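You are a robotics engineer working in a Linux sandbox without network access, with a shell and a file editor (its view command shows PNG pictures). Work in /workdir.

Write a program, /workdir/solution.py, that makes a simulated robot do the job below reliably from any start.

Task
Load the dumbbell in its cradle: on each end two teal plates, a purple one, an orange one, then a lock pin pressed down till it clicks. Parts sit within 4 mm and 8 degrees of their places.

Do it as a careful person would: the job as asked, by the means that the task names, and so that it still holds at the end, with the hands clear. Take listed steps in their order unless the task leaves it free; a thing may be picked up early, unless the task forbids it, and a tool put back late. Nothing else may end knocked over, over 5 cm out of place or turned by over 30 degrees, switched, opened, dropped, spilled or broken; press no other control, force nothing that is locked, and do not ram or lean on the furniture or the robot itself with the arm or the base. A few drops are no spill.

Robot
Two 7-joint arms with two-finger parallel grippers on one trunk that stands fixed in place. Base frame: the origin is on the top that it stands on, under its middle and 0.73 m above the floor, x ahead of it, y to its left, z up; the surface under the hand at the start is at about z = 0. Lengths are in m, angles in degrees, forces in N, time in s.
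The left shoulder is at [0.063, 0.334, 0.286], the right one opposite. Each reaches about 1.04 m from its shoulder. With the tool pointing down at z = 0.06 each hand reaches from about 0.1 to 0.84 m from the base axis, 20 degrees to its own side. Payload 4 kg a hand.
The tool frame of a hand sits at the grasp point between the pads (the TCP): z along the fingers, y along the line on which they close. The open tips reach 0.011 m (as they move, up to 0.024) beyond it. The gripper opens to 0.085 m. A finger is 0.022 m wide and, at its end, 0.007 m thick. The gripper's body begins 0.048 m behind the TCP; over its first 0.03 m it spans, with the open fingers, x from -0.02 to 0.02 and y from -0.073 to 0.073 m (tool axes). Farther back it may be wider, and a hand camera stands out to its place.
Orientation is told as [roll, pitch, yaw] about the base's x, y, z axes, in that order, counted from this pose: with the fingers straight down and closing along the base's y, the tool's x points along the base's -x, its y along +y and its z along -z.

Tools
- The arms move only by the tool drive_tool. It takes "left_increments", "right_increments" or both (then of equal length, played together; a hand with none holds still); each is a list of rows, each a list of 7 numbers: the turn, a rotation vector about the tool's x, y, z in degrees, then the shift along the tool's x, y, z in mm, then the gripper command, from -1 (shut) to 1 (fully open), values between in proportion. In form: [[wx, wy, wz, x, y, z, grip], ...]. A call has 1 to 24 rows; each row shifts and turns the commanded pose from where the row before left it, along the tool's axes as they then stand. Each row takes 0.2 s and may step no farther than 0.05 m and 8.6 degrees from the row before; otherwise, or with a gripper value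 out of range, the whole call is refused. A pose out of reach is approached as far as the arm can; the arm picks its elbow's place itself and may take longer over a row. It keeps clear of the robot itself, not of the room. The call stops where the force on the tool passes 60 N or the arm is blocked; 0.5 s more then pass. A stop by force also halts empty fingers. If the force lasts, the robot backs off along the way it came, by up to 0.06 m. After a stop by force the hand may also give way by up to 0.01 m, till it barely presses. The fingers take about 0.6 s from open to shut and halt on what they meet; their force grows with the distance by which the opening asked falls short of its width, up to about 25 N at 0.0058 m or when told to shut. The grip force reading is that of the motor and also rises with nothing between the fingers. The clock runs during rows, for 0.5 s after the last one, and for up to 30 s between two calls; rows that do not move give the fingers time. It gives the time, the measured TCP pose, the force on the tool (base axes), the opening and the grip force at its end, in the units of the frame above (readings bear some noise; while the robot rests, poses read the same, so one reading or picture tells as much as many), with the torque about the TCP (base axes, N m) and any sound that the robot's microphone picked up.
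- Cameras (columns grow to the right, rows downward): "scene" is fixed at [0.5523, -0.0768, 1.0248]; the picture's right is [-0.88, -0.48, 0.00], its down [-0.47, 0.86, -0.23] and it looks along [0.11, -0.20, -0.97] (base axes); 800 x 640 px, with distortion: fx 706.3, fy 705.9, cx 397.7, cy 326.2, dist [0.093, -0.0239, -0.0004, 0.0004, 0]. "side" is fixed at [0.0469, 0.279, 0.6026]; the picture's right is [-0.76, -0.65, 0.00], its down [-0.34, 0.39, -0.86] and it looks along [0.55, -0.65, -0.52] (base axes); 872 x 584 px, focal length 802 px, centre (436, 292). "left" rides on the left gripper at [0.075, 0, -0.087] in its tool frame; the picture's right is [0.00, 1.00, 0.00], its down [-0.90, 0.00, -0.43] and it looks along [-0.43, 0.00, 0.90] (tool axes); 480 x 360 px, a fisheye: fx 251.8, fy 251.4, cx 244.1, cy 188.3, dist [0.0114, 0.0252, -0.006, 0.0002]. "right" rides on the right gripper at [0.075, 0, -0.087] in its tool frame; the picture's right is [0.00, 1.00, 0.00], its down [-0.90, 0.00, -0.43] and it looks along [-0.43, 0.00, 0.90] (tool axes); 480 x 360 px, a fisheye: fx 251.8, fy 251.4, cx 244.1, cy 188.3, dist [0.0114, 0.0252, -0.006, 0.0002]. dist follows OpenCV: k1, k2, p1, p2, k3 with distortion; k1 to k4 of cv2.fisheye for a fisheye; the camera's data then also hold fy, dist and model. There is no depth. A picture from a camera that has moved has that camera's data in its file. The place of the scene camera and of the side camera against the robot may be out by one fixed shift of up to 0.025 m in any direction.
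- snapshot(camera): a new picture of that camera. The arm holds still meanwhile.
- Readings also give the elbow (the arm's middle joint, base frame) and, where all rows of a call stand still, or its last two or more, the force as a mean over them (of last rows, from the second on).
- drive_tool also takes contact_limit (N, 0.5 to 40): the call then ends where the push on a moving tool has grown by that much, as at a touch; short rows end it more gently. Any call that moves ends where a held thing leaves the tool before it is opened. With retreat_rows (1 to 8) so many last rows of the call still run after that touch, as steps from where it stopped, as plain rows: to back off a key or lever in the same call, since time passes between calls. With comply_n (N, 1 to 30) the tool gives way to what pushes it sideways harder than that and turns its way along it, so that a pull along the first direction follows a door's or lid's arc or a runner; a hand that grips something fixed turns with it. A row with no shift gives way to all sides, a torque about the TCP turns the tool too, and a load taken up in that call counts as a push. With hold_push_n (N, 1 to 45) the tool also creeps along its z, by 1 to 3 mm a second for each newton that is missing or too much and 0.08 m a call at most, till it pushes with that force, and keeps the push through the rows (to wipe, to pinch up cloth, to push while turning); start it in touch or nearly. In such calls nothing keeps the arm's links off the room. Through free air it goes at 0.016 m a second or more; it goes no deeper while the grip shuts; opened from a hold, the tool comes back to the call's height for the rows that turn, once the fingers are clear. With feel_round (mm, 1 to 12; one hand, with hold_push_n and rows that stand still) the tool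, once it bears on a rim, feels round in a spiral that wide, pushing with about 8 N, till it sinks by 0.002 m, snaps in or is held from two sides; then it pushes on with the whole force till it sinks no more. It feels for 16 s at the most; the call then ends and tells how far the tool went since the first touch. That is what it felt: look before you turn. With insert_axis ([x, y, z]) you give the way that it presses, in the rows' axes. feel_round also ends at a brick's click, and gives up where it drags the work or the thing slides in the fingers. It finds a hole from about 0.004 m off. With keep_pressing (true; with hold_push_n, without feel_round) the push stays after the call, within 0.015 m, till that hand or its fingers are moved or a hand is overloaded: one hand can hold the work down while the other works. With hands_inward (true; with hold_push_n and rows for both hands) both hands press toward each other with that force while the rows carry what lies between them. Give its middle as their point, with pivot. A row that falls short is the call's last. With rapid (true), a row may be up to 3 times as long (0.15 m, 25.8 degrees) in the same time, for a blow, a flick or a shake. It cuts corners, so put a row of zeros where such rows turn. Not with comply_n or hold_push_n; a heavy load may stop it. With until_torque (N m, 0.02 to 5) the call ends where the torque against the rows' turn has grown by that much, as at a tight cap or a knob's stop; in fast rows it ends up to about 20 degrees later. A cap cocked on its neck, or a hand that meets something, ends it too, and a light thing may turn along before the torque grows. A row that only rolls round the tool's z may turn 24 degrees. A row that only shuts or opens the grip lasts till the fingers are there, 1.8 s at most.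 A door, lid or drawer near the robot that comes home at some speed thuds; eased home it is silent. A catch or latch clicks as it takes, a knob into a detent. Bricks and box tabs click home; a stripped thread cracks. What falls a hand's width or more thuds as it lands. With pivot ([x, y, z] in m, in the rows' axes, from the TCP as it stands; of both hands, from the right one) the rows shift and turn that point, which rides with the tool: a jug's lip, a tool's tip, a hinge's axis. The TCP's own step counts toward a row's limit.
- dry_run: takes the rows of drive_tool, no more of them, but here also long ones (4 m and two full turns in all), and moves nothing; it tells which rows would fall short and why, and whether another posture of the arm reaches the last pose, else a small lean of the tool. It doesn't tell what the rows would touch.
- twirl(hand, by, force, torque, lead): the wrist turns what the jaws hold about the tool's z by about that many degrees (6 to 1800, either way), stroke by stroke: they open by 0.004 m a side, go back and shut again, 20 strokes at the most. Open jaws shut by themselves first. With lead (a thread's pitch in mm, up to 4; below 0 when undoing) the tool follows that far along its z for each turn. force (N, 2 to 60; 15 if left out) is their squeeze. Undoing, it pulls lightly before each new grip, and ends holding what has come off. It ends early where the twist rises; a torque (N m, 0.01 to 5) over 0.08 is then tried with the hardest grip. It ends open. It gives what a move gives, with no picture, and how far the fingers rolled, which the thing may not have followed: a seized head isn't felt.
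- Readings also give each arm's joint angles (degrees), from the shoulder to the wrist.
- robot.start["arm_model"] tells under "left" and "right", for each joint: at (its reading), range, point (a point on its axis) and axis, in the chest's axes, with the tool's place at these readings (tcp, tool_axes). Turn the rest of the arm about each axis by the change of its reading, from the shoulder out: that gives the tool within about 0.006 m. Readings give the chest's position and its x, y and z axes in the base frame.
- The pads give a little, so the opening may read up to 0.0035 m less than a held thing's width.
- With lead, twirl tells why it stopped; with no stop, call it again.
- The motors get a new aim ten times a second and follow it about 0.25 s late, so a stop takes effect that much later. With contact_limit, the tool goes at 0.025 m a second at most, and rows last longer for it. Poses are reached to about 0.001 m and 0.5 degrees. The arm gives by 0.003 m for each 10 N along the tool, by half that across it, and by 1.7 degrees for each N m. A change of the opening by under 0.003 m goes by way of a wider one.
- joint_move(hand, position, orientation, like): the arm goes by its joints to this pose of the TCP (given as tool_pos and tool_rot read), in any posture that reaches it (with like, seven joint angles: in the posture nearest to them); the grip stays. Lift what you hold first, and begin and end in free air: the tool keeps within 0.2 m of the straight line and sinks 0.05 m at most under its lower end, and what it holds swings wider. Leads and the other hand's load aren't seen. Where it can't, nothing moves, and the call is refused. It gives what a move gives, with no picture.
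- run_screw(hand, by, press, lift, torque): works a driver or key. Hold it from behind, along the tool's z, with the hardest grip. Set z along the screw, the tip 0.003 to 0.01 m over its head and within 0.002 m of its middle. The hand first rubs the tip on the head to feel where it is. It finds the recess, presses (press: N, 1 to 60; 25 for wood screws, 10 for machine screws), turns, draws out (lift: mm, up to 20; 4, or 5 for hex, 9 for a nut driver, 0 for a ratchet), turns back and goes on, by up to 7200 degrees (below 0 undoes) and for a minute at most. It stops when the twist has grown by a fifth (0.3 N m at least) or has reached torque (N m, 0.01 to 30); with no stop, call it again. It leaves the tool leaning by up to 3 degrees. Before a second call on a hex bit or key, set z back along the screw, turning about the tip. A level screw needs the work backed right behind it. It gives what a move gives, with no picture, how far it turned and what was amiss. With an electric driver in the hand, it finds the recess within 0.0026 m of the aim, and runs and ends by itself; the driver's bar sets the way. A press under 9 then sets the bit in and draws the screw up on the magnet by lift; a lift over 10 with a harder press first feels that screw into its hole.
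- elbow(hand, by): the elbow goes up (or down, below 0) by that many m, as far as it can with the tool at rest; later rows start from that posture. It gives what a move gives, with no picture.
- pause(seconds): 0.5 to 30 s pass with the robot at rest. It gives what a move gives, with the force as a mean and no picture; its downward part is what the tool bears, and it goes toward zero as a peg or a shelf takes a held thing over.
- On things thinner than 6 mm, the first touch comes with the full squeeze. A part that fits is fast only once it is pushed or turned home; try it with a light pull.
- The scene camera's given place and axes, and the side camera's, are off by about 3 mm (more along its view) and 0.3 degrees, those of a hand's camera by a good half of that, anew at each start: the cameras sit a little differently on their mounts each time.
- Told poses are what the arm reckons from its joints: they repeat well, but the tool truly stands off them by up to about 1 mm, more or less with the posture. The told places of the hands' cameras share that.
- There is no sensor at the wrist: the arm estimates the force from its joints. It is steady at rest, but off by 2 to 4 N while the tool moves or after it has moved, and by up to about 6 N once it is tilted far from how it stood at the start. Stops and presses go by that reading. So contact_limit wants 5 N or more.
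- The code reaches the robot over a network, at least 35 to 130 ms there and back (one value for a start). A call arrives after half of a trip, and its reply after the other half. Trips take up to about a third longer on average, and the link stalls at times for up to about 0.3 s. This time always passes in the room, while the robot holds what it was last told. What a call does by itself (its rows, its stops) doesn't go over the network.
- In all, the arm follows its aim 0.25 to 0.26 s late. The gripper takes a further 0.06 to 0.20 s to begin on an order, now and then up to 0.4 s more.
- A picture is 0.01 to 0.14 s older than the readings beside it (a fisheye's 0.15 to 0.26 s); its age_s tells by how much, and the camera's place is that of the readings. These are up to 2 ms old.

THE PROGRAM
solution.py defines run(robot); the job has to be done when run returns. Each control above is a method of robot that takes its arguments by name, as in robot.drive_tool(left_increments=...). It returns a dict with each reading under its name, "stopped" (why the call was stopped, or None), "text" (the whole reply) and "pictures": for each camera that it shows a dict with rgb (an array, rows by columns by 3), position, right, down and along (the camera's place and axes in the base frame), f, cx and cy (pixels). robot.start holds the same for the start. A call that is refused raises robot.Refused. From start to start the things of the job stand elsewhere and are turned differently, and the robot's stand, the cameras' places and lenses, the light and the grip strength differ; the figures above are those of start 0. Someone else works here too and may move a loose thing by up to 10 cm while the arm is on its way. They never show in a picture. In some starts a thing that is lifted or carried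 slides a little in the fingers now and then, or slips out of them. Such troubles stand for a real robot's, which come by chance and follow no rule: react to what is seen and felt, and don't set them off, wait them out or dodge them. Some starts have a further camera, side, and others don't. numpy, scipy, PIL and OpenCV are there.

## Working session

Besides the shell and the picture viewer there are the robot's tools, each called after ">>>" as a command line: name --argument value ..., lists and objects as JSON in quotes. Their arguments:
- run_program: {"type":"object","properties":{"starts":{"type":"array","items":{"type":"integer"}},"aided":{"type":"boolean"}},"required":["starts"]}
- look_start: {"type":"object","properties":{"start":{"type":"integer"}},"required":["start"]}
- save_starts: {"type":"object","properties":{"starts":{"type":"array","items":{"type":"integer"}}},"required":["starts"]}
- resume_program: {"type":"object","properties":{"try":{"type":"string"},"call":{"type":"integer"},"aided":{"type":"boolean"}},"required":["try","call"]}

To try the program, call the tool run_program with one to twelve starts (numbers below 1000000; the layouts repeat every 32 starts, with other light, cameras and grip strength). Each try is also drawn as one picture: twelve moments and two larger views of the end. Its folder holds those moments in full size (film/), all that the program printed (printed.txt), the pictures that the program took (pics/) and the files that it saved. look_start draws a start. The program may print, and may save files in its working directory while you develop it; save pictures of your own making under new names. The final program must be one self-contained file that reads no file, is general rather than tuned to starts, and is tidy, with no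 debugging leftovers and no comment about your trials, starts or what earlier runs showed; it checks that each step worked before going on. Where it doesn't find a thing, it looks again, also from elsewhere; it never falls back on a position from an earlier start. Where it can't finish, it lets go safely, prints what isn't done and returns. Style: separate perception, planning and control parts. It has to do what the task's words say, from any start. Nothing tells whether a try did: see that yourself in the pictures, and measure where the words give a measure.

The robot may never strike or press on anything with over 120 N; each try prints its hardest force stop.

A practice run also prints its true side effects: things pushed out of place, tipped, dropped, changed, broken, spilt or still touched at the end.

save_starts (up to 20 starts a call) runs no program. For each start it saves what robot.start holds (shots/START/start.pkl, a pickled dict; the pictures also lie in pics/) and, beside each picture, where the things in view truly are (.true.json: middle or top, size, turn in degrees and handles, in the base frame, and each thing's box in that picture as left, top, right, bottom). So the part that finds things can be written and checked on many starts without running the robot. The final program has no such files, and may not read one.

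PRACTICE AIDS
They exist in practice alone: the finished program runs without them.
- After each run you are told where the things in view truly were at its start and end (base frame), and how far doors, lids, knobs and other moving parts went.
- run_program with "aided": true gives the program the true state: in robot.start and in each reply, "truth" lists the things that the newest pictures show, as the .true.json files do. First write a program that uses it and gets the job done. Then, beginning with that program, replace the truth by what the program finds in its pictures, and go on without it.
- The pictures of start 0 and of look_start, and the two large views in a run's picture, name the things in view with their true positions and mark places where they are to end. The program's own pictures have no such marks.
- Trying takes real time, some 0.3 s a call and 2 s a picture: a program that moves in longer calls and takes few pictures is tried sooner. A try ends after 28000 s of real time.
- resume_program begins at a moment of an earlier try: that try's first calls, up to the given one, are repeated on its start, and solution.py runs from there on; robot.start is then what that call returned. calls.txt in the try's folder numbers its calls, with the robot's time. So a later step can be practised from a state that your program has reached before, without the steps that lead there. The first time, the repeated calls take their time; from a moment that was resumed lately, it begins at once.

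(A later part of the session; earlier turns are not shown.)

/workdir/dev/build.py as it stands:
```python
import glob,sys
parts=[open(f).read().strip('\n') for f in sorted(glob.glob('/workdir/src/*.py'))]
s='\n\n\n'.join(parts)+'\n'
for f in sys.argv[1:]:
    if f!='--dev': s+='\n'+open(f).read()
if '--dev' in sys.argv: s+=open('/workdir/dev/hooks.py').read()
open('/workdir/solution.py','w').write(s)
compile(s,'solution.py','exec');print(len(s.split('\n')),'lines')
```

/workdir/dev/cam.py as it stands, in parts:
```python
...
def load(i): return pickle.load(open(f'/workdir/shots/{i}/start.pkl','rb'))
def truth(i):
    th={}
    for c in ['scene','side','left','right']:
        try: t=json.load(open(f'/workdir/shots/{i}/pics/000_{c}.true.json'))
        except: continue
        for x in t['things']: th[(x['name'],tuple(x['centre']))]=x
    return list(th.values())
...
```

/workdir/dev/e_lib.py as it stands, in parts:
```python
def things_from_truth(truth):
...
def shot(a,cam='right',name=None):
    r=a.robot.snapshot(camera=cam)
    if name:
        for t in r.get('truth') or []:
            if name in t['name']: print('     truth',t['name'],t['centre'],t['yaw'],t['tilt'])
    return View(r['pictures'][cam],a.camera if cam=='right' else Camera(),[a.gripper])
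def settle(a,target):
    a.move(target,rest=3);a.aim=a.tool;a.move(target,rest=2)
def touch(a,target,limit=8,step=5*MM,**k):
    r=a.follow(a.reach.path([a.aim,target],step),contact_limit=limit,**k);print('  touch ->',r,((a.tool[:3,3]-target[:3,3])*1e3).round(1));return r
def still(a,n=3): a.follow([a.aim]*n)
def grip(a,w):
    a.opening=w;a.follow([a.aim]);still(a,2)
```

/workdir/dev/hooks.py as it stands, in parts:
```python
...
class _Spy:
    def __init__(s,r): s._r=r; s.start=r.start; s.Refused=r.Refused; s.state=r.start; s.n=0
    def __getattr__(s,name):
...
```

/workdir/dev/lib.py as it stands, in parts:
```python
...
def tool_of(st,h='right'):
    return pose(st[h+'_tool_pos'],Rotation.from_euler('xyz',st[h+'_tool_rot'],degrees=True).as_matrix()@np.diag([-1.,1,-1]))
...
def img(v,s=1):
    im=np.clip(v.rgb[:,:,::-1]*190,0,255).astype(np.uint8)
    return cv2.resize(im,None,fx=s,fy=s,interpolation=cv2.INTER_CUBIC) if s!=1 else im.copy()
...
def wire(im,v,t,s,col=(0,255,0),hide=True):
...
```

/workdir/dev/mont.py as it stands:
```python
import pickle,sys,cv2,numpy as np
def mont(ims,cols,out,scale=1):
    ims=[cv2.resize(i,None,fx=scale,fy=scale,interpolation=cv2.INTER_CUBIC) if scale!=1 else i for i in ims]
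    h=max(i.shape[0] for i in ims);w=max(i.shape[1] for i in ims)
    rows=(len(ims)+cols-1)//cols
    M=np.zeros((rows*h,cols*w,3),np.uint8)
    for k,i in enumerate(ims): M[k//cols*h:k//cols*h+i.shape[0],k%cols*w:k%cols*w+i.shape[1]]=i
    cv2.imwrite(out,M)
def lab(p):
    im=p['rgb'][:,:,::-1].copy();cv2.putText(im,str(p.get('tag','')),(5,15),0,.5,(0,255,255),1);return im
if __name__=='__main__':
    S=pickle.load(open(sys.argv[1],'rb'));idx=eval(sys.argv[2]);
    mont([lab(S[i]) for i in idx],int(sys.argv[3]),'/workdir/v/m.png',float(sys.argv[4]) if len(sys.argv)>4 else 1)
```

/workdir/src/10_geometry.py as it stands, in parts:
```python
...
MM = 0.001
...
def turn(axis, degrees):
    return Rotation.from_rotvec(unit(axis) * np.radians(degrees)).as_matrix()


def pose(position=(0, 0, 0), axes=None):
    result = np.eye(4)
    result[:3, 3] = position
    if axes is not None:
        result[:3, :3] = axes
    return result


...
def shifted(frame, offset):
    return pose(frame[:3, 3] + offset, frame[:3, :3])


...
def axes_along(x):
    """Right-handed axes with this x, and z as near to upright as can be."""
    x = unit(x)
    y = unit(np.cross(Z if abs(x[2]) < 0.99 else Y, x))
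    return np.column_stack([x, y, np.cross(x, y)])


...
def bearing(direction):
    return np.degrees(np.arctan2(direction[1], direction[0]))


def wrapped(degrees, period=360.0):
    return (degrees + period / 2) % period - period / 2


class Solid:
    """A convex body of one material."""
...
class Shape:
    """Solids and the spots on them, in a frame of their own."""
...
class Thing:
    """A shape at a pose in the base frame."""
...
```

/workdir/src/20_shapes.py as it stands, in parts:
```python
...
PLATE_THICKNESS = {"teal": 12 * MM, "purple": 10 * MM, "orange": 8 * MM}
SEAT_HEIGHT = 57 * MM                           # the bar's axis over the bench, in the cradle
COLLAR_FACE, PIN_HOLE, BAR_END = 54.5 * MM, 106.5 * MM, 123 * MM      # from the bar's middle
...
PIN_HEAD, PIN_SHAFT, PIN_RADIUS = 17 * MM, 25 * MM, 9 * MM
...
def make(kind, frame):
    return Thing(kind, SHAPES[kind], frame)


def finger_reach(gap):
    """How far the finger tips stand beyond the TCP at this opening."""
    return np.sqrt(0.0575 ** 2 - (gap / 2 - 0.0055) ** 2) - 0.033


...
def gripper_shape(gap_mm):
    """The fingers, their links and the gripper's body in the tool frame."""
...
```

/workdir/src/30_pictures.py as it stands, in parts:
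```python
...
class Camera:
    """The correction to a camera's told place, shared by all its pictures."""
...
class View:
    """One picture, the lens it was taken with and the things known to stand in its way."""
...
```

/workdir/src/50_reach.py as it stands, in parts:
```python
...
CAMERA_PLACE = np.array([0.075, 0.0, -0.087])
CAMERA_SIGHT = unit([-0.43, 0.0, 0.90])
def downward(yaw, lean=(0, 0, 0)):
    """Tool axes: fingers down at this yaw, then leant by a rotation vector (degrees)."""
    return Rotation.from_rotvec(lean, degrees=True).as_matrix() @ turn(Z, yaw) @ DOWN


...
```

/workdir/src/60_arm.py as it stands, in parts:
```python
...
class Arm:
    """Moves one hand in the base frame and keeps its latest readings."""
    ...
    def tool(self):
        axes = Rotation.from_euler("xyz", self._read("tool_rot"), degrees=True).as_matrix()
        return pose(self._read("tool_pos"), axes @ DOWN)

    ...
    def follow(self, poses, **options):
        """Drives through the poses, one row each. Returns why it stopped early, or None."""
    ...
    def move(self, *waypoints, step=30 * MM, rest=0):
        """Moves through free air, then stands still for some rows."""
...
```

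View /workdir/v/m.png

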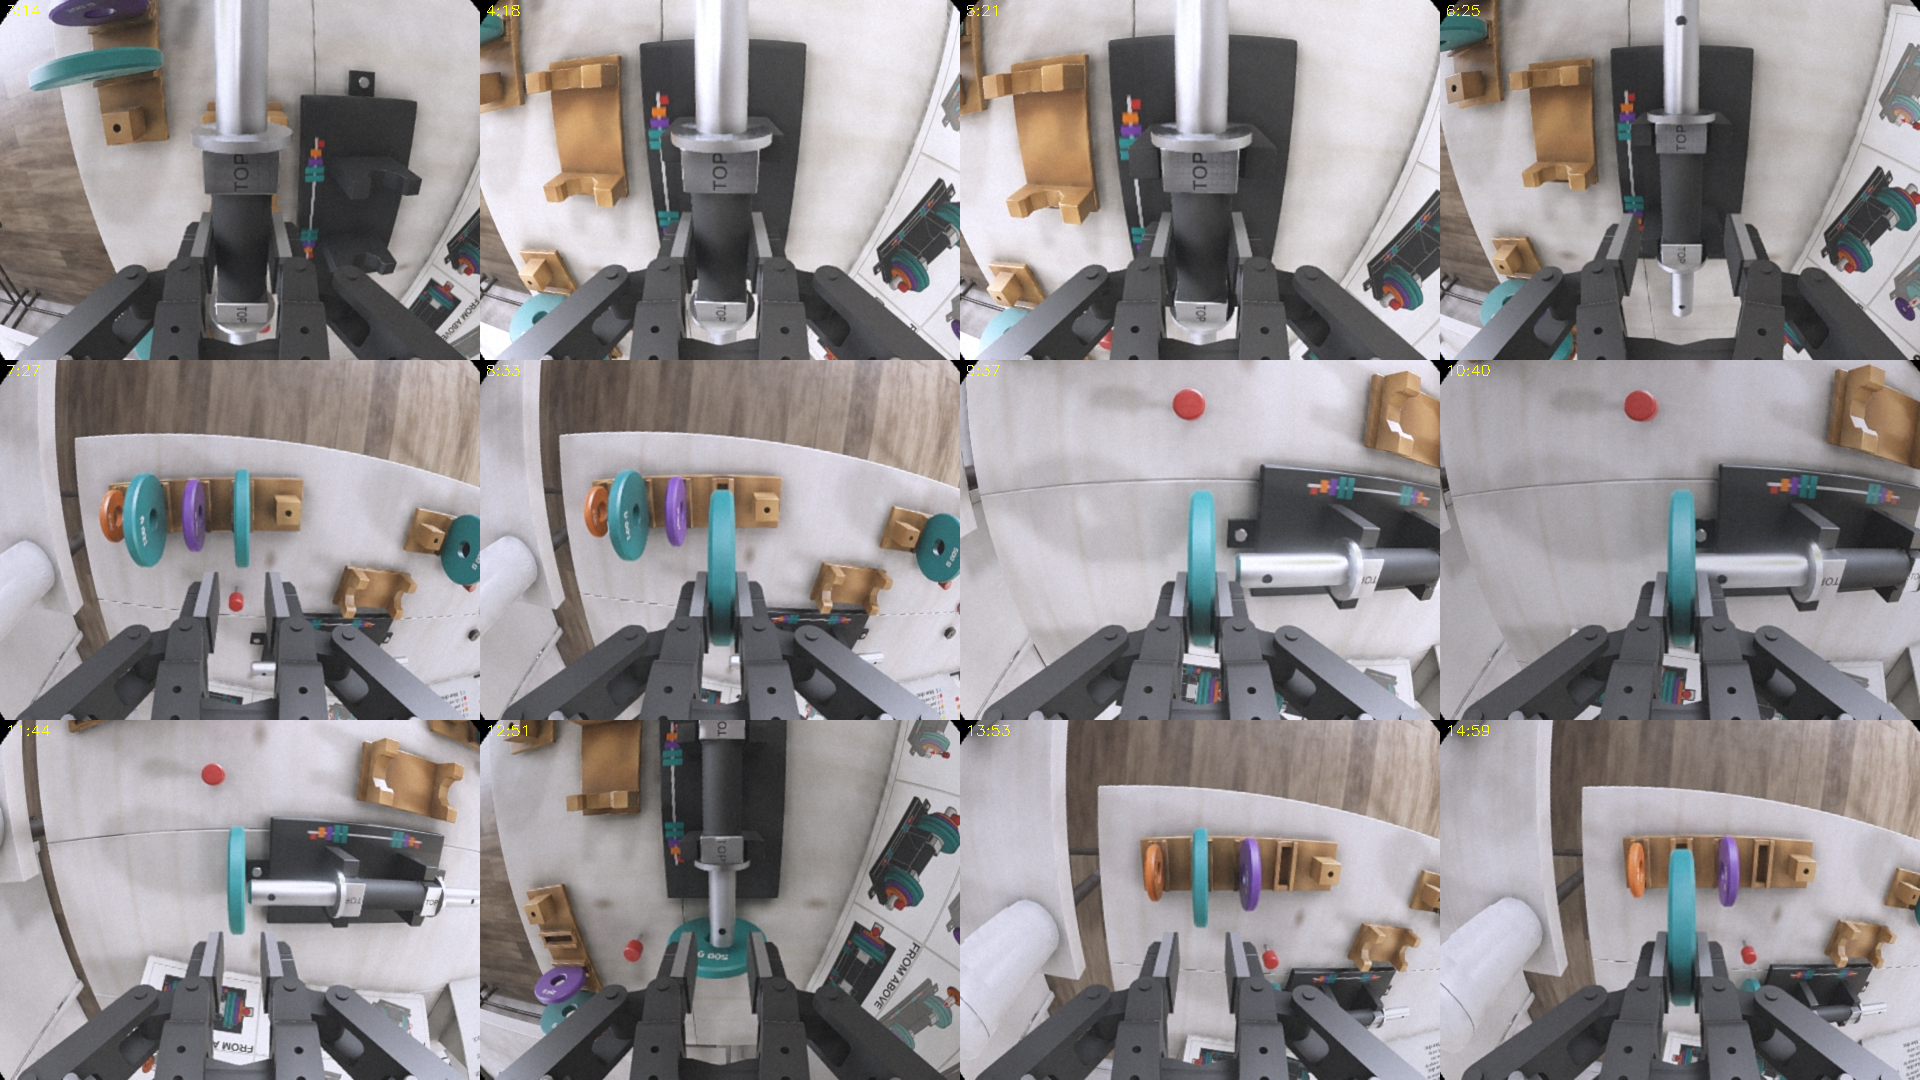

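```bash
cd /workdir; sed -n 1,8p runs/006_start22/printed.txt | cut -c1-200; sed -n 22,28p runs/006_start22/calls.txt | cut -c1-200
sed -i 's/SEAT_HEIGHT = 57/SEAT_HEIGHT = 59/' src/20_shapes.py
cat > dev/e2.py <<'E'
def run(robot):
    print(robot.start.keys())
    a=Arm(robot,'right')
    T=things_from_truth(robot.start['truth']);print({k:len(v) for k,v in T.items()})
    bar=make('bar',pose([.54,-.415,.059]))
    plates=[make(k,pose(c,turn(Z,5))) for k,c in (('teal',[.389,-.213,.054]),('teal',[.299,-.221,.054]),('purple',[.344,-.217,.0445]),('orange',[.255,-.225,.0375]))]
    face=COLLAR_FACE;ax=-X
    for i,pl in enumerate(plates):
        th=PLATE_THICKNESS[pl.kind]
        up=finger_reach(th)+.015
        g=pose(pl.position+Z*up,downward(270+wrapped(bearing(pl.axis),180)))
        a.opening=th+.012;a.move(shifted(a.aim,(.17-a.aim[2,3])*Z),shifted(g,.09*Z),step=.048)
        settle(a,g);grip(a,0)
        a.move(shifted(g,.1*Z))
        off=[(0,0,0),(0,0,-.0025),(0,.002,.001),(0,-.0015,0)][i]
        at=lambda s:pose(bar.position+ax*s+Z*up+off,downward(270))
        s0=BAR_END+th/2+.008
        a.move(shifted(at(s0),.1*Z),step=.048);settle(a,at(s0));shot(a,name='weight')
        touch(a,at(face+.019+th/2),15);shot(a,name='weight')
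        if a.tool[0,3]<.54-BAR_END+.004: 
            a.follow([a.aim]*3,hold_push_n=10,feel_round=5,insert_axis=list(a.aim[:3,:3].T@X))
            touch(a,pose([at(face+.019+th/2)[0,3],*a.tool[1:3,3]],a.aim[:3,:3]),15)
        grip(a,th+.007);a.move(shifted(a.aim,.06*Z),rest=3);shot(a,name='weight')
        ps=lambda s:pose(bar.position+ax*s+Z*(finger_reach(.026)-.012),downward(180))
        a.opening=.026;s1=face+.019+th+.011+.008
        a.move(shifted(ps(s1),.08*Z));settle(a,ps(s1))
        touch(a,ps(face+th+.011-.006),12);shot(a,name=' bar')
        a.move(shifted(a.aim,ax*.005),shifted(a.aim,ax*.005+.08*Z),rest=4);shot(a,name='weight')
        face+=th
    pin=make('pin',pose([.391,-.323,.0335],axes_along(-Z)))
    up=finger_reach(.018)-.004
    g=pose(pin.position+Z*up+ax*.004,downward(180))
    a.opening=.034;a.move(shifted(a.aim,(.17-a.aim[2,3])*Z),shifted(g,.08*Z),rest=4);shot(a)
    settle(a,g);grip(a,0);a.move(shifted(g,.1*Z),rest=4);shot(a,name='pin')
    p=pose(bar.position+ax*(PIN_HOLE+.004)+Z*(.01+PIN_HEAD/2+up),downward(180))
    a.move(shifted(p,.08*Z));settle(a,shifted(p,.03*Z));shot(a,name='pin')
    touch(a,shifted(p,-.004*Z),8,step=3*MM);still(a);shot(a,name='pin')
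    touch(a,shifted(p,-.008*Z),15,step=3*MM);still(a);shot(a,name='pin')
    grip(a,.034);a.move(shifted(a.aim,.06*Z),rest=4);shot(a,name='')
    shot(a,'side',name=' ')
E
python3 - <<'E'
s=open('/workdir/dev/hooks.py').read()
s=s.replace("s._r=r; s.start=r.start;","s._r=r; s.start=r.start; s.start.setdefault('arm_model',_pk.load(open('/workdir/shots/0/start.pkl','rb'))['arm_model']) if 'arm_model' not in r.start else 0;")
open('/workdir/dev/hooks.py','w').write(s)
E
python3 dev/build.py dev/e_lib.py dev/e2.py --dev
```

```text
  [1] drive 11  t 2.9 [379.7, 297.3, 371.9] [-0.2, 0.1, 0.1] F [-0.9, -3.3, 1.4] T [0.65, -0.25, 0.05] gap 85.3 0.1 q [3, 1, -2, 93, 0, 86, 174]
  [2] drive 16  t 6.7 [540.0, -381.6, 187.4] [0.0, -0.3, 90.2] F [2.1, 0.0, -0.8] T [0.03, 0.2, 0.01] gap 85.3 0.1 q [1, 30, 12, 90, -7, 61, -77]
  [3] shot 0 right
  [4] drive 16  t 10.5 [581.1, -339.9, 187.0] [0.1, 0.0, 179.8] F [2.4, 0.8, 1.1] T [-0.15, 0.34, 0.04] gap 85.3 0.1 q [-7, 35, -10, 81, 6, 65, -4]
  [5] shot 1 right
  [6] drive 16  t 14.3 [540.1, -298.7, 187.1] [0.2, 0.1, -90.0] F [1.0, -1.1, -0.6] T [0.22, 0.03, -0.01] gap 85.3 0.0 q [-18, 34, -34, 89, 21, 63, 69]
  [7] shot 2 right
cam [ 1.48 -0.33  1.44 -0.11 -0.01 -0.03]
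22 33.8 s drive_tool
23 34.7 s drive_tool
24 36.3 s drive_tool
25 36.3 s snapshot
26 40.7 s drive_tool
27 40.8 s snapshot
28 42.5 s drive_tool
852 lines
```

>>> resume_program --try "006_start22" --call 25 --aided true

```text
start 22: the program ran to its end; ended at 224 s after 119 calls; force stops 0; side effects: none; picture: runs/007_start22/film.png
truly, at the start (base frame, m): dumbbell bar middle [0.581, -0.309, 0.032], turned 177.0 degrees; large weight plate middle [0.299, -0.221, 0.054], turned -85.0 degrees; large weight plate middle [0.389, -0.213, 0.054], turned -85.0 degrees; medium weight plate middle [0.344, -0.217, 0.044], turned -85.0 degrees; small weight plate middle [0.255, -0.225, 0.037], turned -85.0 degrees; large weight plate middle [0.674, -0.219, 0.054], turned -91.0 degrees; large weight plate middle [0.809, -0.221, 0.054], turned -91.0 degrees; medium weight plate middle [0.719, -0.22, 0.044], turned -91.0 degrees; small weight plate middle [0.764, -0.221, 0.037], turned -91.0 degrees; lock pin middle [0.391, -0.323, 0.021], turned 144.0 degrees; lock pin middle [0.749, -0.284, 0.021], turned 19.0 degrees; dumbbell leaflet middle [0.483, -0.659, 0.133], turned 168.0 degrees; bar rest middle [0.581, -0.309, 0.019], turned 177.0 degrees; plate rack middle [0.344, -0.217, 0.019], turned -175.0 degrees
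truly, at the end (base frame, m): dumbbell bar middle [0.54, -0.415, 0.062], turned -180.0 degrees; large weight plate middle [0.468, -0.415, 0.057], turned -90.0 degrees; large weight plate middle [0.48, -0.415, 0.058], turned -90.0 degrees; medium weight plate middle [0.457, -0.415, 0.056], turned -90.0 degrees; small weight plate middle [0.389, -0.414, 0.004], turned -90.0 degrees; large weight plate middle [0.674, -0.219, 0.054], turned -91.0 degrees; large weight plate middle [0.809, -0.221, 0.054], turned -91.0 degrees; medium weight plate middle [0.719, -0.22, 0.044], turned -91.0 degrees; small weight plate middle [0.764, -0.221, 0.037], turned -91.0 degrees; lock pin middle [0.434, -0.415, 0.066], turned 144.0 degrees; lock pin middle [0.749, -0.284, 0.021], turned 19.0 degrees; bar rest middle [0.581, -0.311, 0.019], turned 177.0 degrees; dumbbell leaflet middle [0.483, -0.659, 0.133], turned 168.0 degrees; plate rack middle [0.344, -0.217, 0.019], turned -175.0 degrees; plate rack middle [0.719, -0.22, 0.019], turned 179.0 degrees
 0.2 -0.2  7.3]
  [110] drive 3  t 216.9 [429.7, -415.2, 101.2] [0.0, 0.3, -179.8] F [-0.2, 0.0, 3.4] T [-0.08, -0.02, -0.02] gap 17.6 25.9 q [-2, 27, 14, 117, -11, 37, 24]
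  [111] shot 23 right
     truth lock pin [0.434, -0.416, 0.068] 145.0 2
     truth lock pin [0.749, -0.284, 0.021] 19.0 0
  [112] drive 4 {'contact_limit': 15} t 218.5 [428.8, -414.9, 99.4] [-0.1, -0.1, 179.7] F [1.0, -0.6, 0.0] T [0.24, 0.27, -0.04] gap 17.6 26.2 q [-2, 27, 15, 117, -11, 38, 24] stopped in row 4 (right hand): the force on the tool changed by as much as was asked; the commanded pose now lies on the row's line, as far along as the tool got
  touch -> stopped in row 4 (right hand): the force on the tool changed by as much as was asked; the commanded pose now lies on the row's line, as far along as the tool got [-0.7  0.1  9.5]
  [113] drive 3  t 219.7 [429.1, -415.0, 99.5] [-0.2, -0.3, 179.7] F [-0.5, -0.9, 0.4] T [0.27, 0.33, -0.01] gap 17.6 25.9 q [-2, 27, 14, 116, -11, 38, 24]
  [114] shot 24 right
     truth lock pin [0.434, -0.415, 0.066] 144.0 4
     truth lock pin [0.749, -0.284, 0.021] 19.0 0
  [115] drive 1  t 220.9 [429.5, -414.2, 98.2] [-0.2, -0.3, 179.7] F [2.3, -1.2, -0.2] T [0.22, 0.31, 0.02] gap 34.6 0.1 q [-2, 28, 14, 116, -11, 38, 24]
  [116] drive 2  t 221.8 [429.5, -414.2, 98.3] [-0.2, -0.3, 179.7] F [2.4, -0.8, -0.3] T [0.14, 0.33, 0.03] gap 34.6 0.0 q [-2, 28, 14, 116, -11, 38, 24]
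  [117] drive 6  t 223.6 [429.7, -415.1, 159.1] [-0.2, -0.3, 179.7] F [1.2, 0.2, -0.8] T [-0.05, 0.08, 0.03] gap 34.6 0.0 q [-1, 21, 16, 112, -8, 49, 21]
  [118] shot 25 right
  [119] shot 26 side
     truth dumbbell bar [0.54, -0.415, 0.062] -180.0 4
     truth large weight plate [0.468, -0.415, 0.057] -90.0 94
     truth large weight plate [0.48, -0.415, 0.058] -90.0 94
     truth medium weight plate [0.457, -0.415, 0.056] -90.0 94
     truth small weight plate [0.389, -0.414, 0.004] -90.0 0
     truth large weight plate [0.674, -0.219, 0.054] -91.0 90
     truth large weight plate [0.809, -0.221, 0.054] -91.0 90
     truth medium weight plate [0.719, -0.22, 0.044] -91.0 90
     truth small weight plate [0.764, -0.221, 0.037] -91.0 90
     truth lock pin [0.434, -0.415, 0.066] 144.0 4
     truth lock pin [0.749, -0.284, 0.021] 19.0 0
     truth bar rest [0.581, -0.311, 0.019] 177.0 0
     truth dumbbell leaflet [0.483, -0.659, 0.133] 168.0 0
     truth plate rack [0.344, -0.217, 0.019] -175.0 0
     truth plate rack [0.719, -0.22, 0.019] 179.0 0
real time 318 s, cpu 1 s
```

```bash
cd /workdir; python3 - <<'E'
import re
for l in open('runs/007_start22/printed.txt'):
    if 'truth' in l and '-0.41' not in l: continue
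    if re.search(r'drive \d+  t',l) and 'sound' not in l and 'click' not in l and 'thud' not in l: continue
    l=re.sub(r' q \[.*?\]','',l).replace('the force on the tool changed by as much as was asked; the commanded pose now lies on the row\'s line, as far along as the tool got','..')
    print(l.rstrip()[:330])
E
python3 dev/mont.py runs/007_start22/shots.pkl "[3,5,8,12,13,14,15,16,17,18,19,20,21,22,24,25]" 4
```

```text
{'bar': 1, 'teal': 4, 'purple': 2, 'orange': 2, 'pin': 2, 'rest': 1, 'rack': 2}
  [10] shot 0 right
     truth large weight plate [0.403, -0.415, 0.06] -90.0 90
  [11] drive 12 {'contact_limit': 15} t 55.1 [460.0, -414.8, 98.7] [0.1, 0.3, -90.0] F [1.4, -0.3, -4.5] T [0.09, 0.13, 0.01] gap 11.5 25.8
  touch -> None [-0.5  0.2  0.2]
  [12] shot 1 right
     truth large weight plate [0.46, -0.415, 0.059] -90.0 90
  [16] shot 2 right
     truth large weight plate [0.461, -0.415, 0.058] -90.0 90
  [20] drive 7 {'contact_limit': 12} t 67.2 [463.9, -414.5, 71.1] [0.1, 0.0, 179.9] F [-8.4, -0.9, 2.7] T [-0.14, -0.2, 0.04] gap 26.3 0.2
  touch -> None [-4.6  0.5  0.1]
  [21] shot 3 right
     truth dumbbell bar [0.542, -0.415, 0.059] 180.0 0
  [23] shot 4 right
     truth large weight plate [0.482, -0.415, 0.058] -90.0 90
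  [33] shot 5 right
     truth large weight plate [0.402, -0.414, 0.05] -90.0 90
     truth large weight plate [0.482, -0.415, 0.058] -90.0 90
  [34] drive 10 {'contact_limit': 15} t 86.9 [413.9, -415.3, 95.7] [-0.8, 0.1, -90.0] F [-0.2, -0.2, -4.0] T [0.08, 0.17, 0.03] gap 11.5 25.9 stopped in row 6 (right hand): ..
  touch -> stopped in row 6 (right hand): .. [-34.6  -0.3  -0.3]
  [35] shot 6 right
     truth large weight plate [0.413, -0.414, 0.05] -90.0 89
     truth large weight plate [0.482, -0.415, 0.058] -90.0 90
  [36] drive 3 {'hold_push_n': 10, 'feel_round': 5, 'insert_axis': [np.float64(-2.220446049250313e-16), np.float64(0.9999025240093042), np.float64(-0.013962180339145272)]} t 107.0 [458.9, -412.7, 105.6] [-0.5, -3.6, -90.2] F [-0.1, -0.6, -4.2] T [0.06, 0.06, -0.04] gap 11.5 26.2 the right tool went since the first touch: [0.0452
  [37] drive 3 {'contact_limit': 15} t 108.2 [449.0, -413.1, 105.8] [-0.3, -3.6, -90.2] F [1.0, -0.5, -6.6] T [0.05, 0.0, 0.0] gap 11.5 26.1
  touch -> None [ 0.5 -0.4  0.2]
  [41] shot 7 right
     truth large weight plate [0.449, -0.415, 0.058] -90.0 90
     truth large weight plate [0.481, -0.415, 0.058] -89.0 90
  [45] drive 7 {'contact_limit': 12} t 119.6 [452.0, -415.1, 71.2] [0.1, -0.2, -179.9] F [-10.7, 0.1, 3.7] T [0.05, -0.47, 0.03] gap 26.3 0.1
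  touch -> None [-4.5 -0.1  0.2]
  [46] shot 8 right
     truth dumbbell bar [0.542, -0.415, 0.059] 180.0 0
  [48] shot 9 right
     truth large weight plate [0.47, -0.415, 0.058] -90.0 90
     truth large weight plate [0.482, -0.415, 0.058] -90.0 90
  [58] shot 10 right
     truth large weight plate [0.47, -0.415, 0.058] -90.0 90
     truth large weight plate [0.482, -0.415, 0.058] -90.0 90
     truth medium weight plate [0.404, -0.413, 0.06] -90.0 90
  [59] drive 7 {'contact_limit': 15} t 138.1 [437.0, -414.4, 98.7] [0.1, -0.3, -90.1] F [0.4, -2.9, -3.5] T [-0.15, 0.29, -0.03] gap 10.1 25.9
  touch -> None [-0.5 -1.4 -0.8]
  [60] shot 11 right
     truth large weight plate [0.47, -0.415, 0.058] -90.0 90
     truth large weight plate [0.482, -0.415, 0.058] -90.0 90
     truth medium weight plate [0.437, -0.414, 0.059] -90.0 90
  [64] shot 12 right
     truth large weight plate [0.469, -0.415, 0.057] -90.0 93
     truth large weight plate [0.481, -0.415, 0.058] -90.0 93
     truth medium weight plate [0.437, -0.415, 0.055] -90.0 94
  [68] drive 7 {'contact_limit': 12} t 150.3 [444.0, -415.4, 72.4] [-0.1, 0.0, -179.9] F [-6.8, 0.4, 4.7] T [-0.06, -0.32, -0.02] gap 25.9 0.6
  touch -> None [-2.5 -0.4  1.4]
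  [69] shot 13 right
     truth dumbbell bar [0.542, -0.415, 0.059] -180.0 0
  [71] shot 14 right
     truth large weight plate [0.471, -0.415, 0.058] -90.0 90
     truth large weight plate [0.482, -0.415, 0.058] -90.0 90
     truth medium weight plate [0.46, -0.415, 0.058] -90.0 90
  [81] shot 15 right
     truth large weight plate [0.471, -0.415, 0.058] -90.0 90
     truth large weight plate [0.482, -0.415, 0.058] -90.0 90
     truth medium weight plate [0.46, -0.415, 0.058] -90.0 90
     truth small weight plate [0.405, -0.416, 0.05] -90.0 90
  [82] drive 5 {'contact_limit': 15} t 170.3 [417.5, -416.7, 97.9] [-0.8, -0.2, -90.2] F [0.8, -0.7, -0.4] T [0.15, 0.03, 0.04] gap 7.9 25.8 stopped in row 5 (right hand): ..
  touch -> stopped in row 5 (right hand): .. [-11.   -0.2  -0.6]
  [83] shot 16 right
     truth large weight plate [0.47, -0.415, 0.058] -90.0 91
     truth large weight plate [0.482, -0.415, 0.058] -90.0 91
     truth medium weight plate [0.46, -0.415, 0.058] -90.0 91
     truth small weight plate [0.408, -0.417, 0.05] -90.0 71
  [84] drive 3 {'hold_push_n': 10, 'feel_round': 5, 'insert_axis': [np.float64(0.0034906301489807112), np.float64(0.9998962621367086), np.float64(-0.013974278736356687)]} t 184.5 [425.2, -412.4, 101.6] [-9.0, -0.7, -90.9] F [0.4, -0.3, -1.9] T [0.21, 0.07, -0.08] gap 0.0 20.6 the right tool went since the first touch: [0.0068, 0
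  [85] drive 1 {'contact_limit': 15} t 185.2 [428.1, -411.9, 101.5] [-9.0, -0.7, -90.8] F [-0.1, -0.2, -1.0] T [0.1, -0.06, -0.12] gap 0.0 20.8
  touch -> None [-0.4  0.5 -0.1]
  [89] shot 17 right
     truth large weight plate [0.47, -0.415, 0.058] -90.0 91
     truth large weight plate [0.482, -0.415, 0.058] -90.0 91
     truth medium weight plate [0.459, -0.415, 0.058] -90.0 91
     truth small weight plate [0.389, -0.414, 0.004] -90.0 0
  [93] drive 7 {'contact_limit': 12} t 196.9 [438.9, -415.0, 71.1] [0.1, -0.2, -179.8] F [0.4, -1.2, 1.1] T [0.11, -0.01, -0.12] gap 25.9 0.1
  touch -> None [0.4 0.  0.1]
  [94] shot 18 right
     truth dumbbell bar [0.542, -0.415, 0.06] -180.0 1
  [96] shot 19 right
     truth large weight plate [0.47, -0.415, 0.058] -90.0 91
     truth large weight plate [0.482, -0.415, 0.058] -90.0 91
     truth medium weight plate [0.459, -0.415, 0.058] -90.0 91
     truth small weight plate [0.389, -0.414, 0.004] -90.0 0
  [98] shot 20 right
  [104] shot 21 right
  [108] shot 22 right
     truth lock pin [0.433, -0.416, 0.094] 144.0 1
  [109] drive 12 {'contact_limit': 8} t 215.8 [429.7, -415.2, 101.2] [0.0, 0.3, -179.8] F [0.2, 0.1, 3.6] T [-0.04, -0.02, 0.01] gap 17.6 25.8 stopped in row 12 (right hand): ..
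  touch -> stopped in row 12 (right hand): .. [ 0.2 -0.2  7.3]
  [111] shot 23 right
     truth lock pin [0.434, -0.416, 0.068] 145.0 2
  [112] drive 4 {'contact_limit': 15} t 218.5 [428.8, -414.9, 99.4] [-0.1, -0.1, 179.7] F [1.0, -0.6, 0.0] T [0.24, 0.27, -0.04] gap 17.6 26.2 stopped in row 4 (right hand): ..
  touch -> stopped in row 4 (right hand): .. [-0.7  0.1  9.5]
  [114] shot 24 right
     truth lock pin [0.434, -0.415, 0.066] 144.0 4
  [118] shot 25 right
  [119] shot 26 side
     truth dumbbell bar [0.54, -0.415, 0.062] -180.0 4
     truth large weight plate [0.468, -0.415, 0.057] -90.0 94
     truth large weight plate [0.48, -0.415, 0.058] -90.0 94
     truth medium weight plate [0.457, -0.415, 0.056] -90.0 94
     truth small weight plate [0.389, -0.414, 0.004] -90.0 0
     truth lock pin [0.434, -0.415, 0.066] 144.0 4
real time 318 s, cpu 1 s
```

View /workdir/v/m.png

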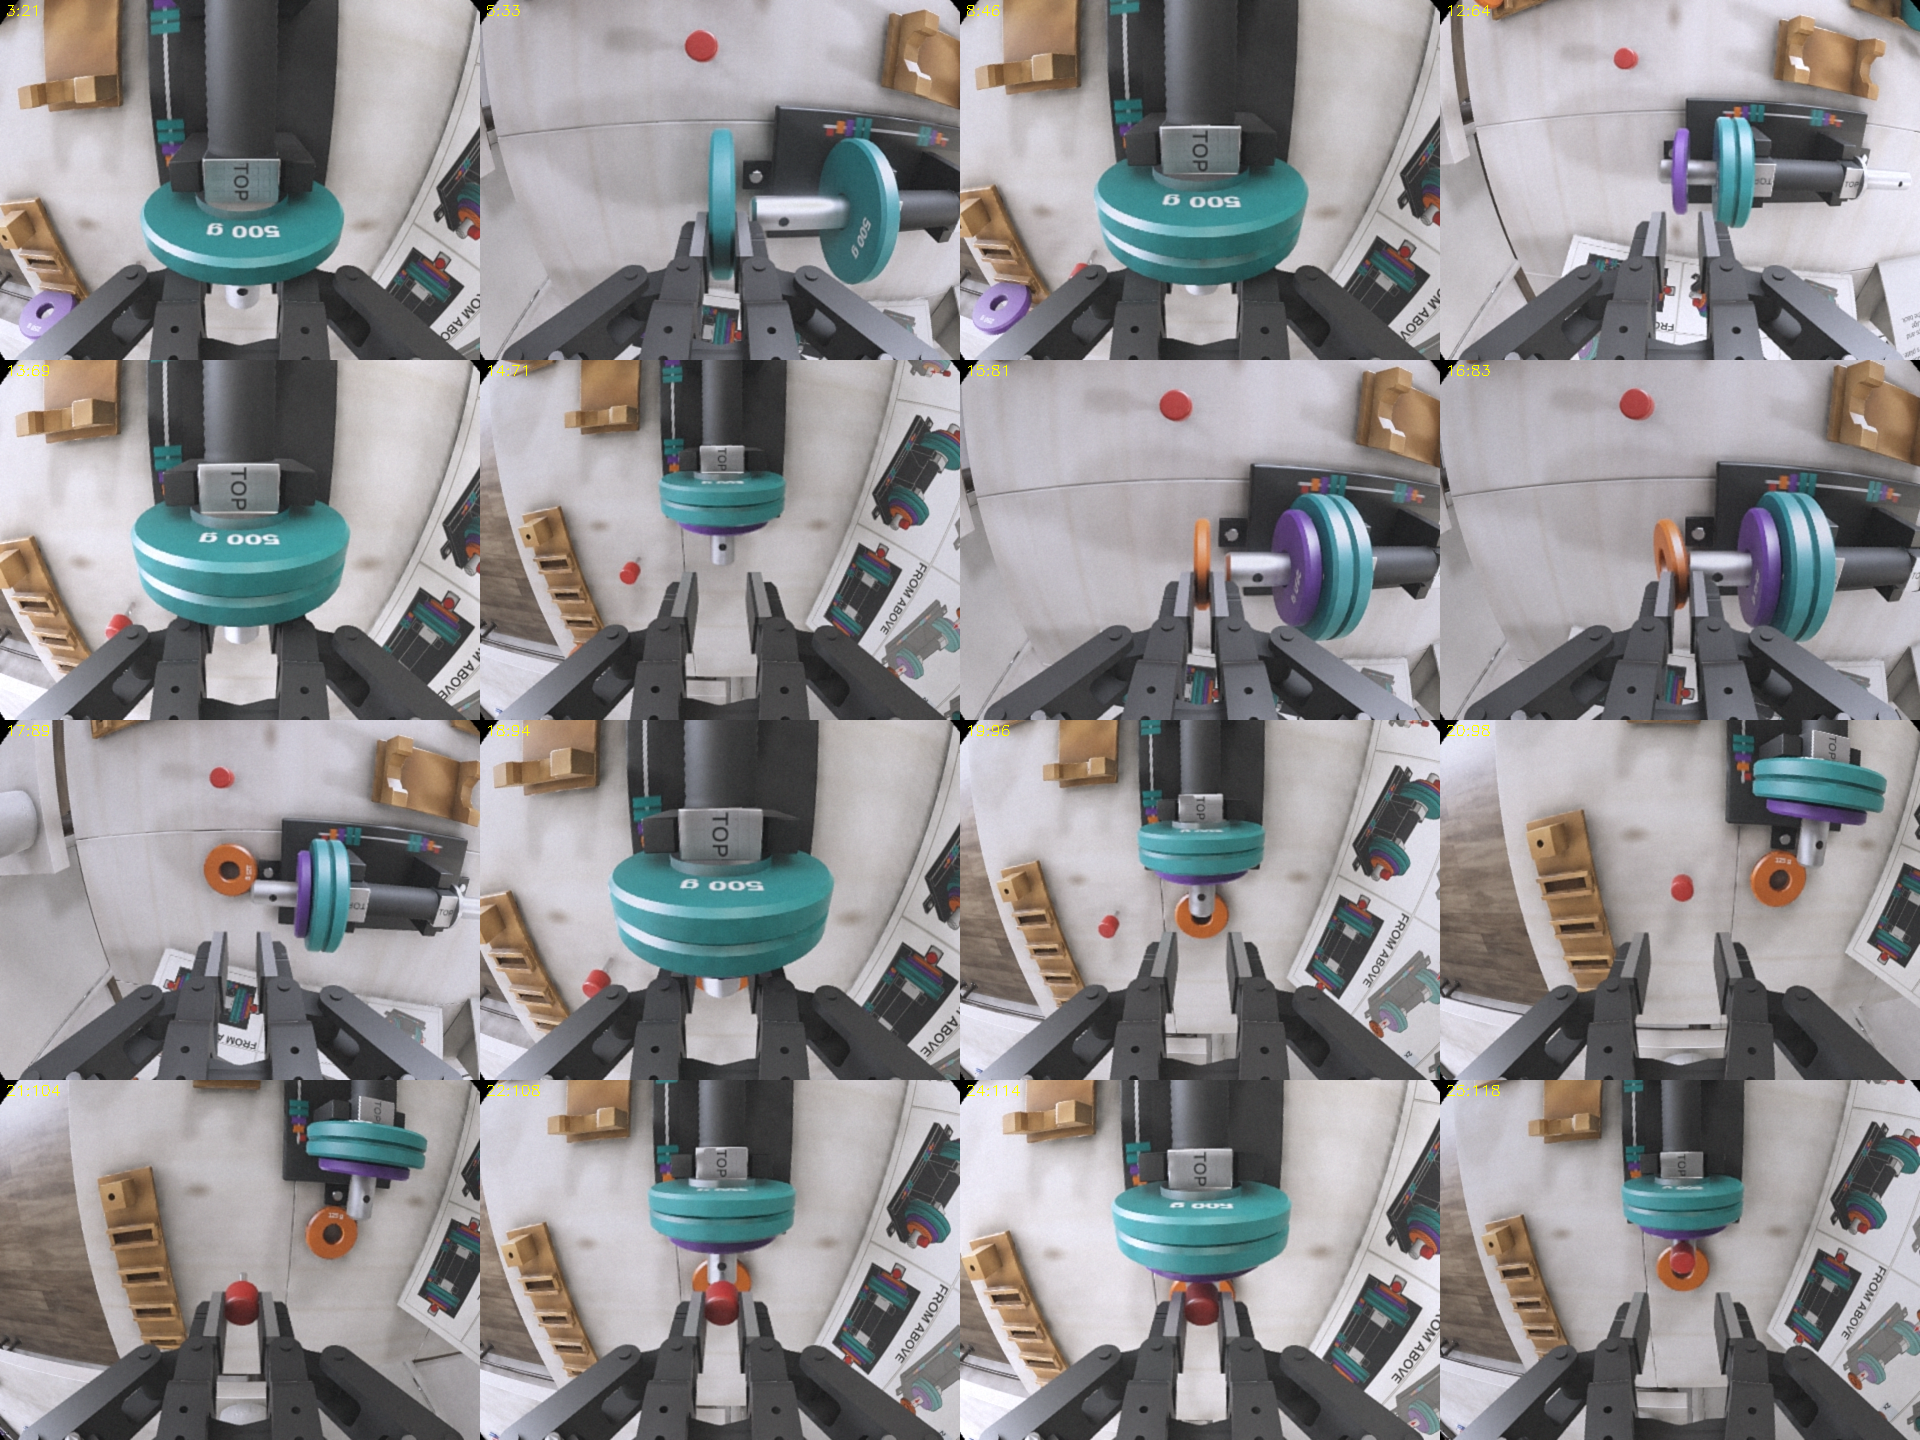

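```bash
cd /workdir
cat > /tmp/a.py <<'E'
exec(open('/workdir/dev/lib.py').read())
P=np.array([load(i)['pictures']['scene']['position'] for i in range(32)]);print(P.min(0),P.max(0))
P=np.array([load(i)['left_tool_pos'] for i in range(32)]);print(P.min(0),P.max(0))
P=np.array([load(i)['left_tool_rot']+load(i)['right_tool_rot'] for i in range(32)]);print(P.min(0),P.max(0))
for i in range(32):
    print(i,[(t['centre'],t['size'],t['yaw']) for t in truth(i) if 'leaf' in t['name']])
ims=[]
cam=Solid(np.array([CAMERA_PLACE+np.array([.9,0,.43])*a*MM+Y*b*MM+CAMERA_SIGHT*c*MM for a in(-22,22) for b in(-22,22) for c in(-26,2)]))
for i in (0,3,5,13):
    s=load(i);v=View(s['pictures']['side'],Camera());im=img(v,1.5)
    for h in('left','right'):
        g=gripper_shape(85)
        wire(im,v,Thing('g',Shape([cam,*g.solids[-2:]]),tool_of(s,h)),1.5,hide=False)
    ims.append(im[:500,:950])
mont(ims,2,'v/m.png')
E
python3 /tmp/a.py
```

```text
[ 0.3433 -0.3427  0.9538] [0.8487 0.0365 1.341 ]
[ 0.4535 -0.0764  0.2893] [0.5431 0.0311 0.3723]
[-0.1 -0.1 -0.1 -0.2 -0.1 -0.1] [0.1 0.1 0.1 0.1 0.3 0.1]
0 [([0.463, -0.589, 0.133], [0.42, 0.193, 0.265], 169.0)]
1 [([0.419, -0.76, 0.133], [0.42, 0.193, 0.265], 180.0)]
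2 [([0.455, -0.708, 0.133], [0.42, 0.193, 0.265], -177.0)]
3 [([0.419, -0.63, 0.133], [0.42, 0.193, 0.265], -175.0)]
4 [([0.436, -0.676, 0.133], [0.42, 0.193, 0.265], -171.0)]
5 [([0.431, -0.653, 0.133], [0.42, 0.193, 0.265], 179.0)]
6 [([0.515, -0.795, 0.133], [0.42, 0.193, 0.265], -179.0)]
7 [([0.486, -0.642, 0.133], [0.42, 0.193, 0.265], -170.0)]
8 [([0.581, -0.619, 0.133], [0.42, 0.193, 0.265], 163.0)]
9 [([0.517, -0.736, 0.133], [0.42, 0.193, 0.265], 172.0)]
10 [([0.492, -0.655, 0.133], [0.42, 0.193, 0.265], 173.0)]
11 [([0.53, -0.741, 0.133], [0.42, 0.193, 0.265], -173.0)]
12 [([0.476, -0.615, 0.133], [0.42, 0.193, 0.265], -175.0)]
13 [([0.511, -0.605, 0.133], [0.42, 0.193, 0.265], 176.0)]
14 [([0.442, -0.63, 0.133], [0.42, 0.193, 0.265], 168.0)]
15 [([0.468, -0.621, 0.133], [0.42, 0.193, 0.265], 169.0)]
16 [([0.446, -0.621, 0.133], [0.42, 0.193, 0.265], -178.0)]
17 [([0.531, -0.644, 0.133], [0.42, 0.193, 0.265], 179.0)]
18 [([0.432, -0.688, 0.133], [0.42, 0.193, 0.265], 180.0)]
19 [([0.476, -0.581, 0.133], [0.42, 0.193, 0.265], 176.0)]
20 [([0.471, -0.751, 0.133], [0.42, 0.193, 0.265], 163.0)]
21 [([0.428, -0.686, 0.133], [0.42, 0.193, 0.265], -178.0)]
22 [([0.483, -0.659, 0.133], [0.42, 0.193, 0.265], 168.0)]
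23 [([0.454, -0.629, 0.133], [0.42, 0.193, 0.265], 173.0)]
24 [([0.42, -0.648, 0.133], [0.42, 0.193, 0.265], -174.0)]
25 [([0.441, -0.636, 0.133], [0.42, 0.193, 0.265], 170.0)]
26 [([0.52, -0.709, 0.133], [0.42, 0.193, 0.265], -177.0)]
27 [([0.47, -0.729, 0.133], [0.42, 0.193, 0.265], -170.0)]
28 [([0.478, -0.688, 0.133], [0.42, 0.193, 0.265], -164.0)]
29 [([0.492, -0.644, 0.133], [0.42, 0.193, 0.265], -173.0)]
30 [([0.464, -0.624, 0.133], [0.42, 0.193, 0.265], 178.0)]
31 [([0.574, -0.745, 0.133], [0.42, 0.193, 0.265], -162.0)]
```

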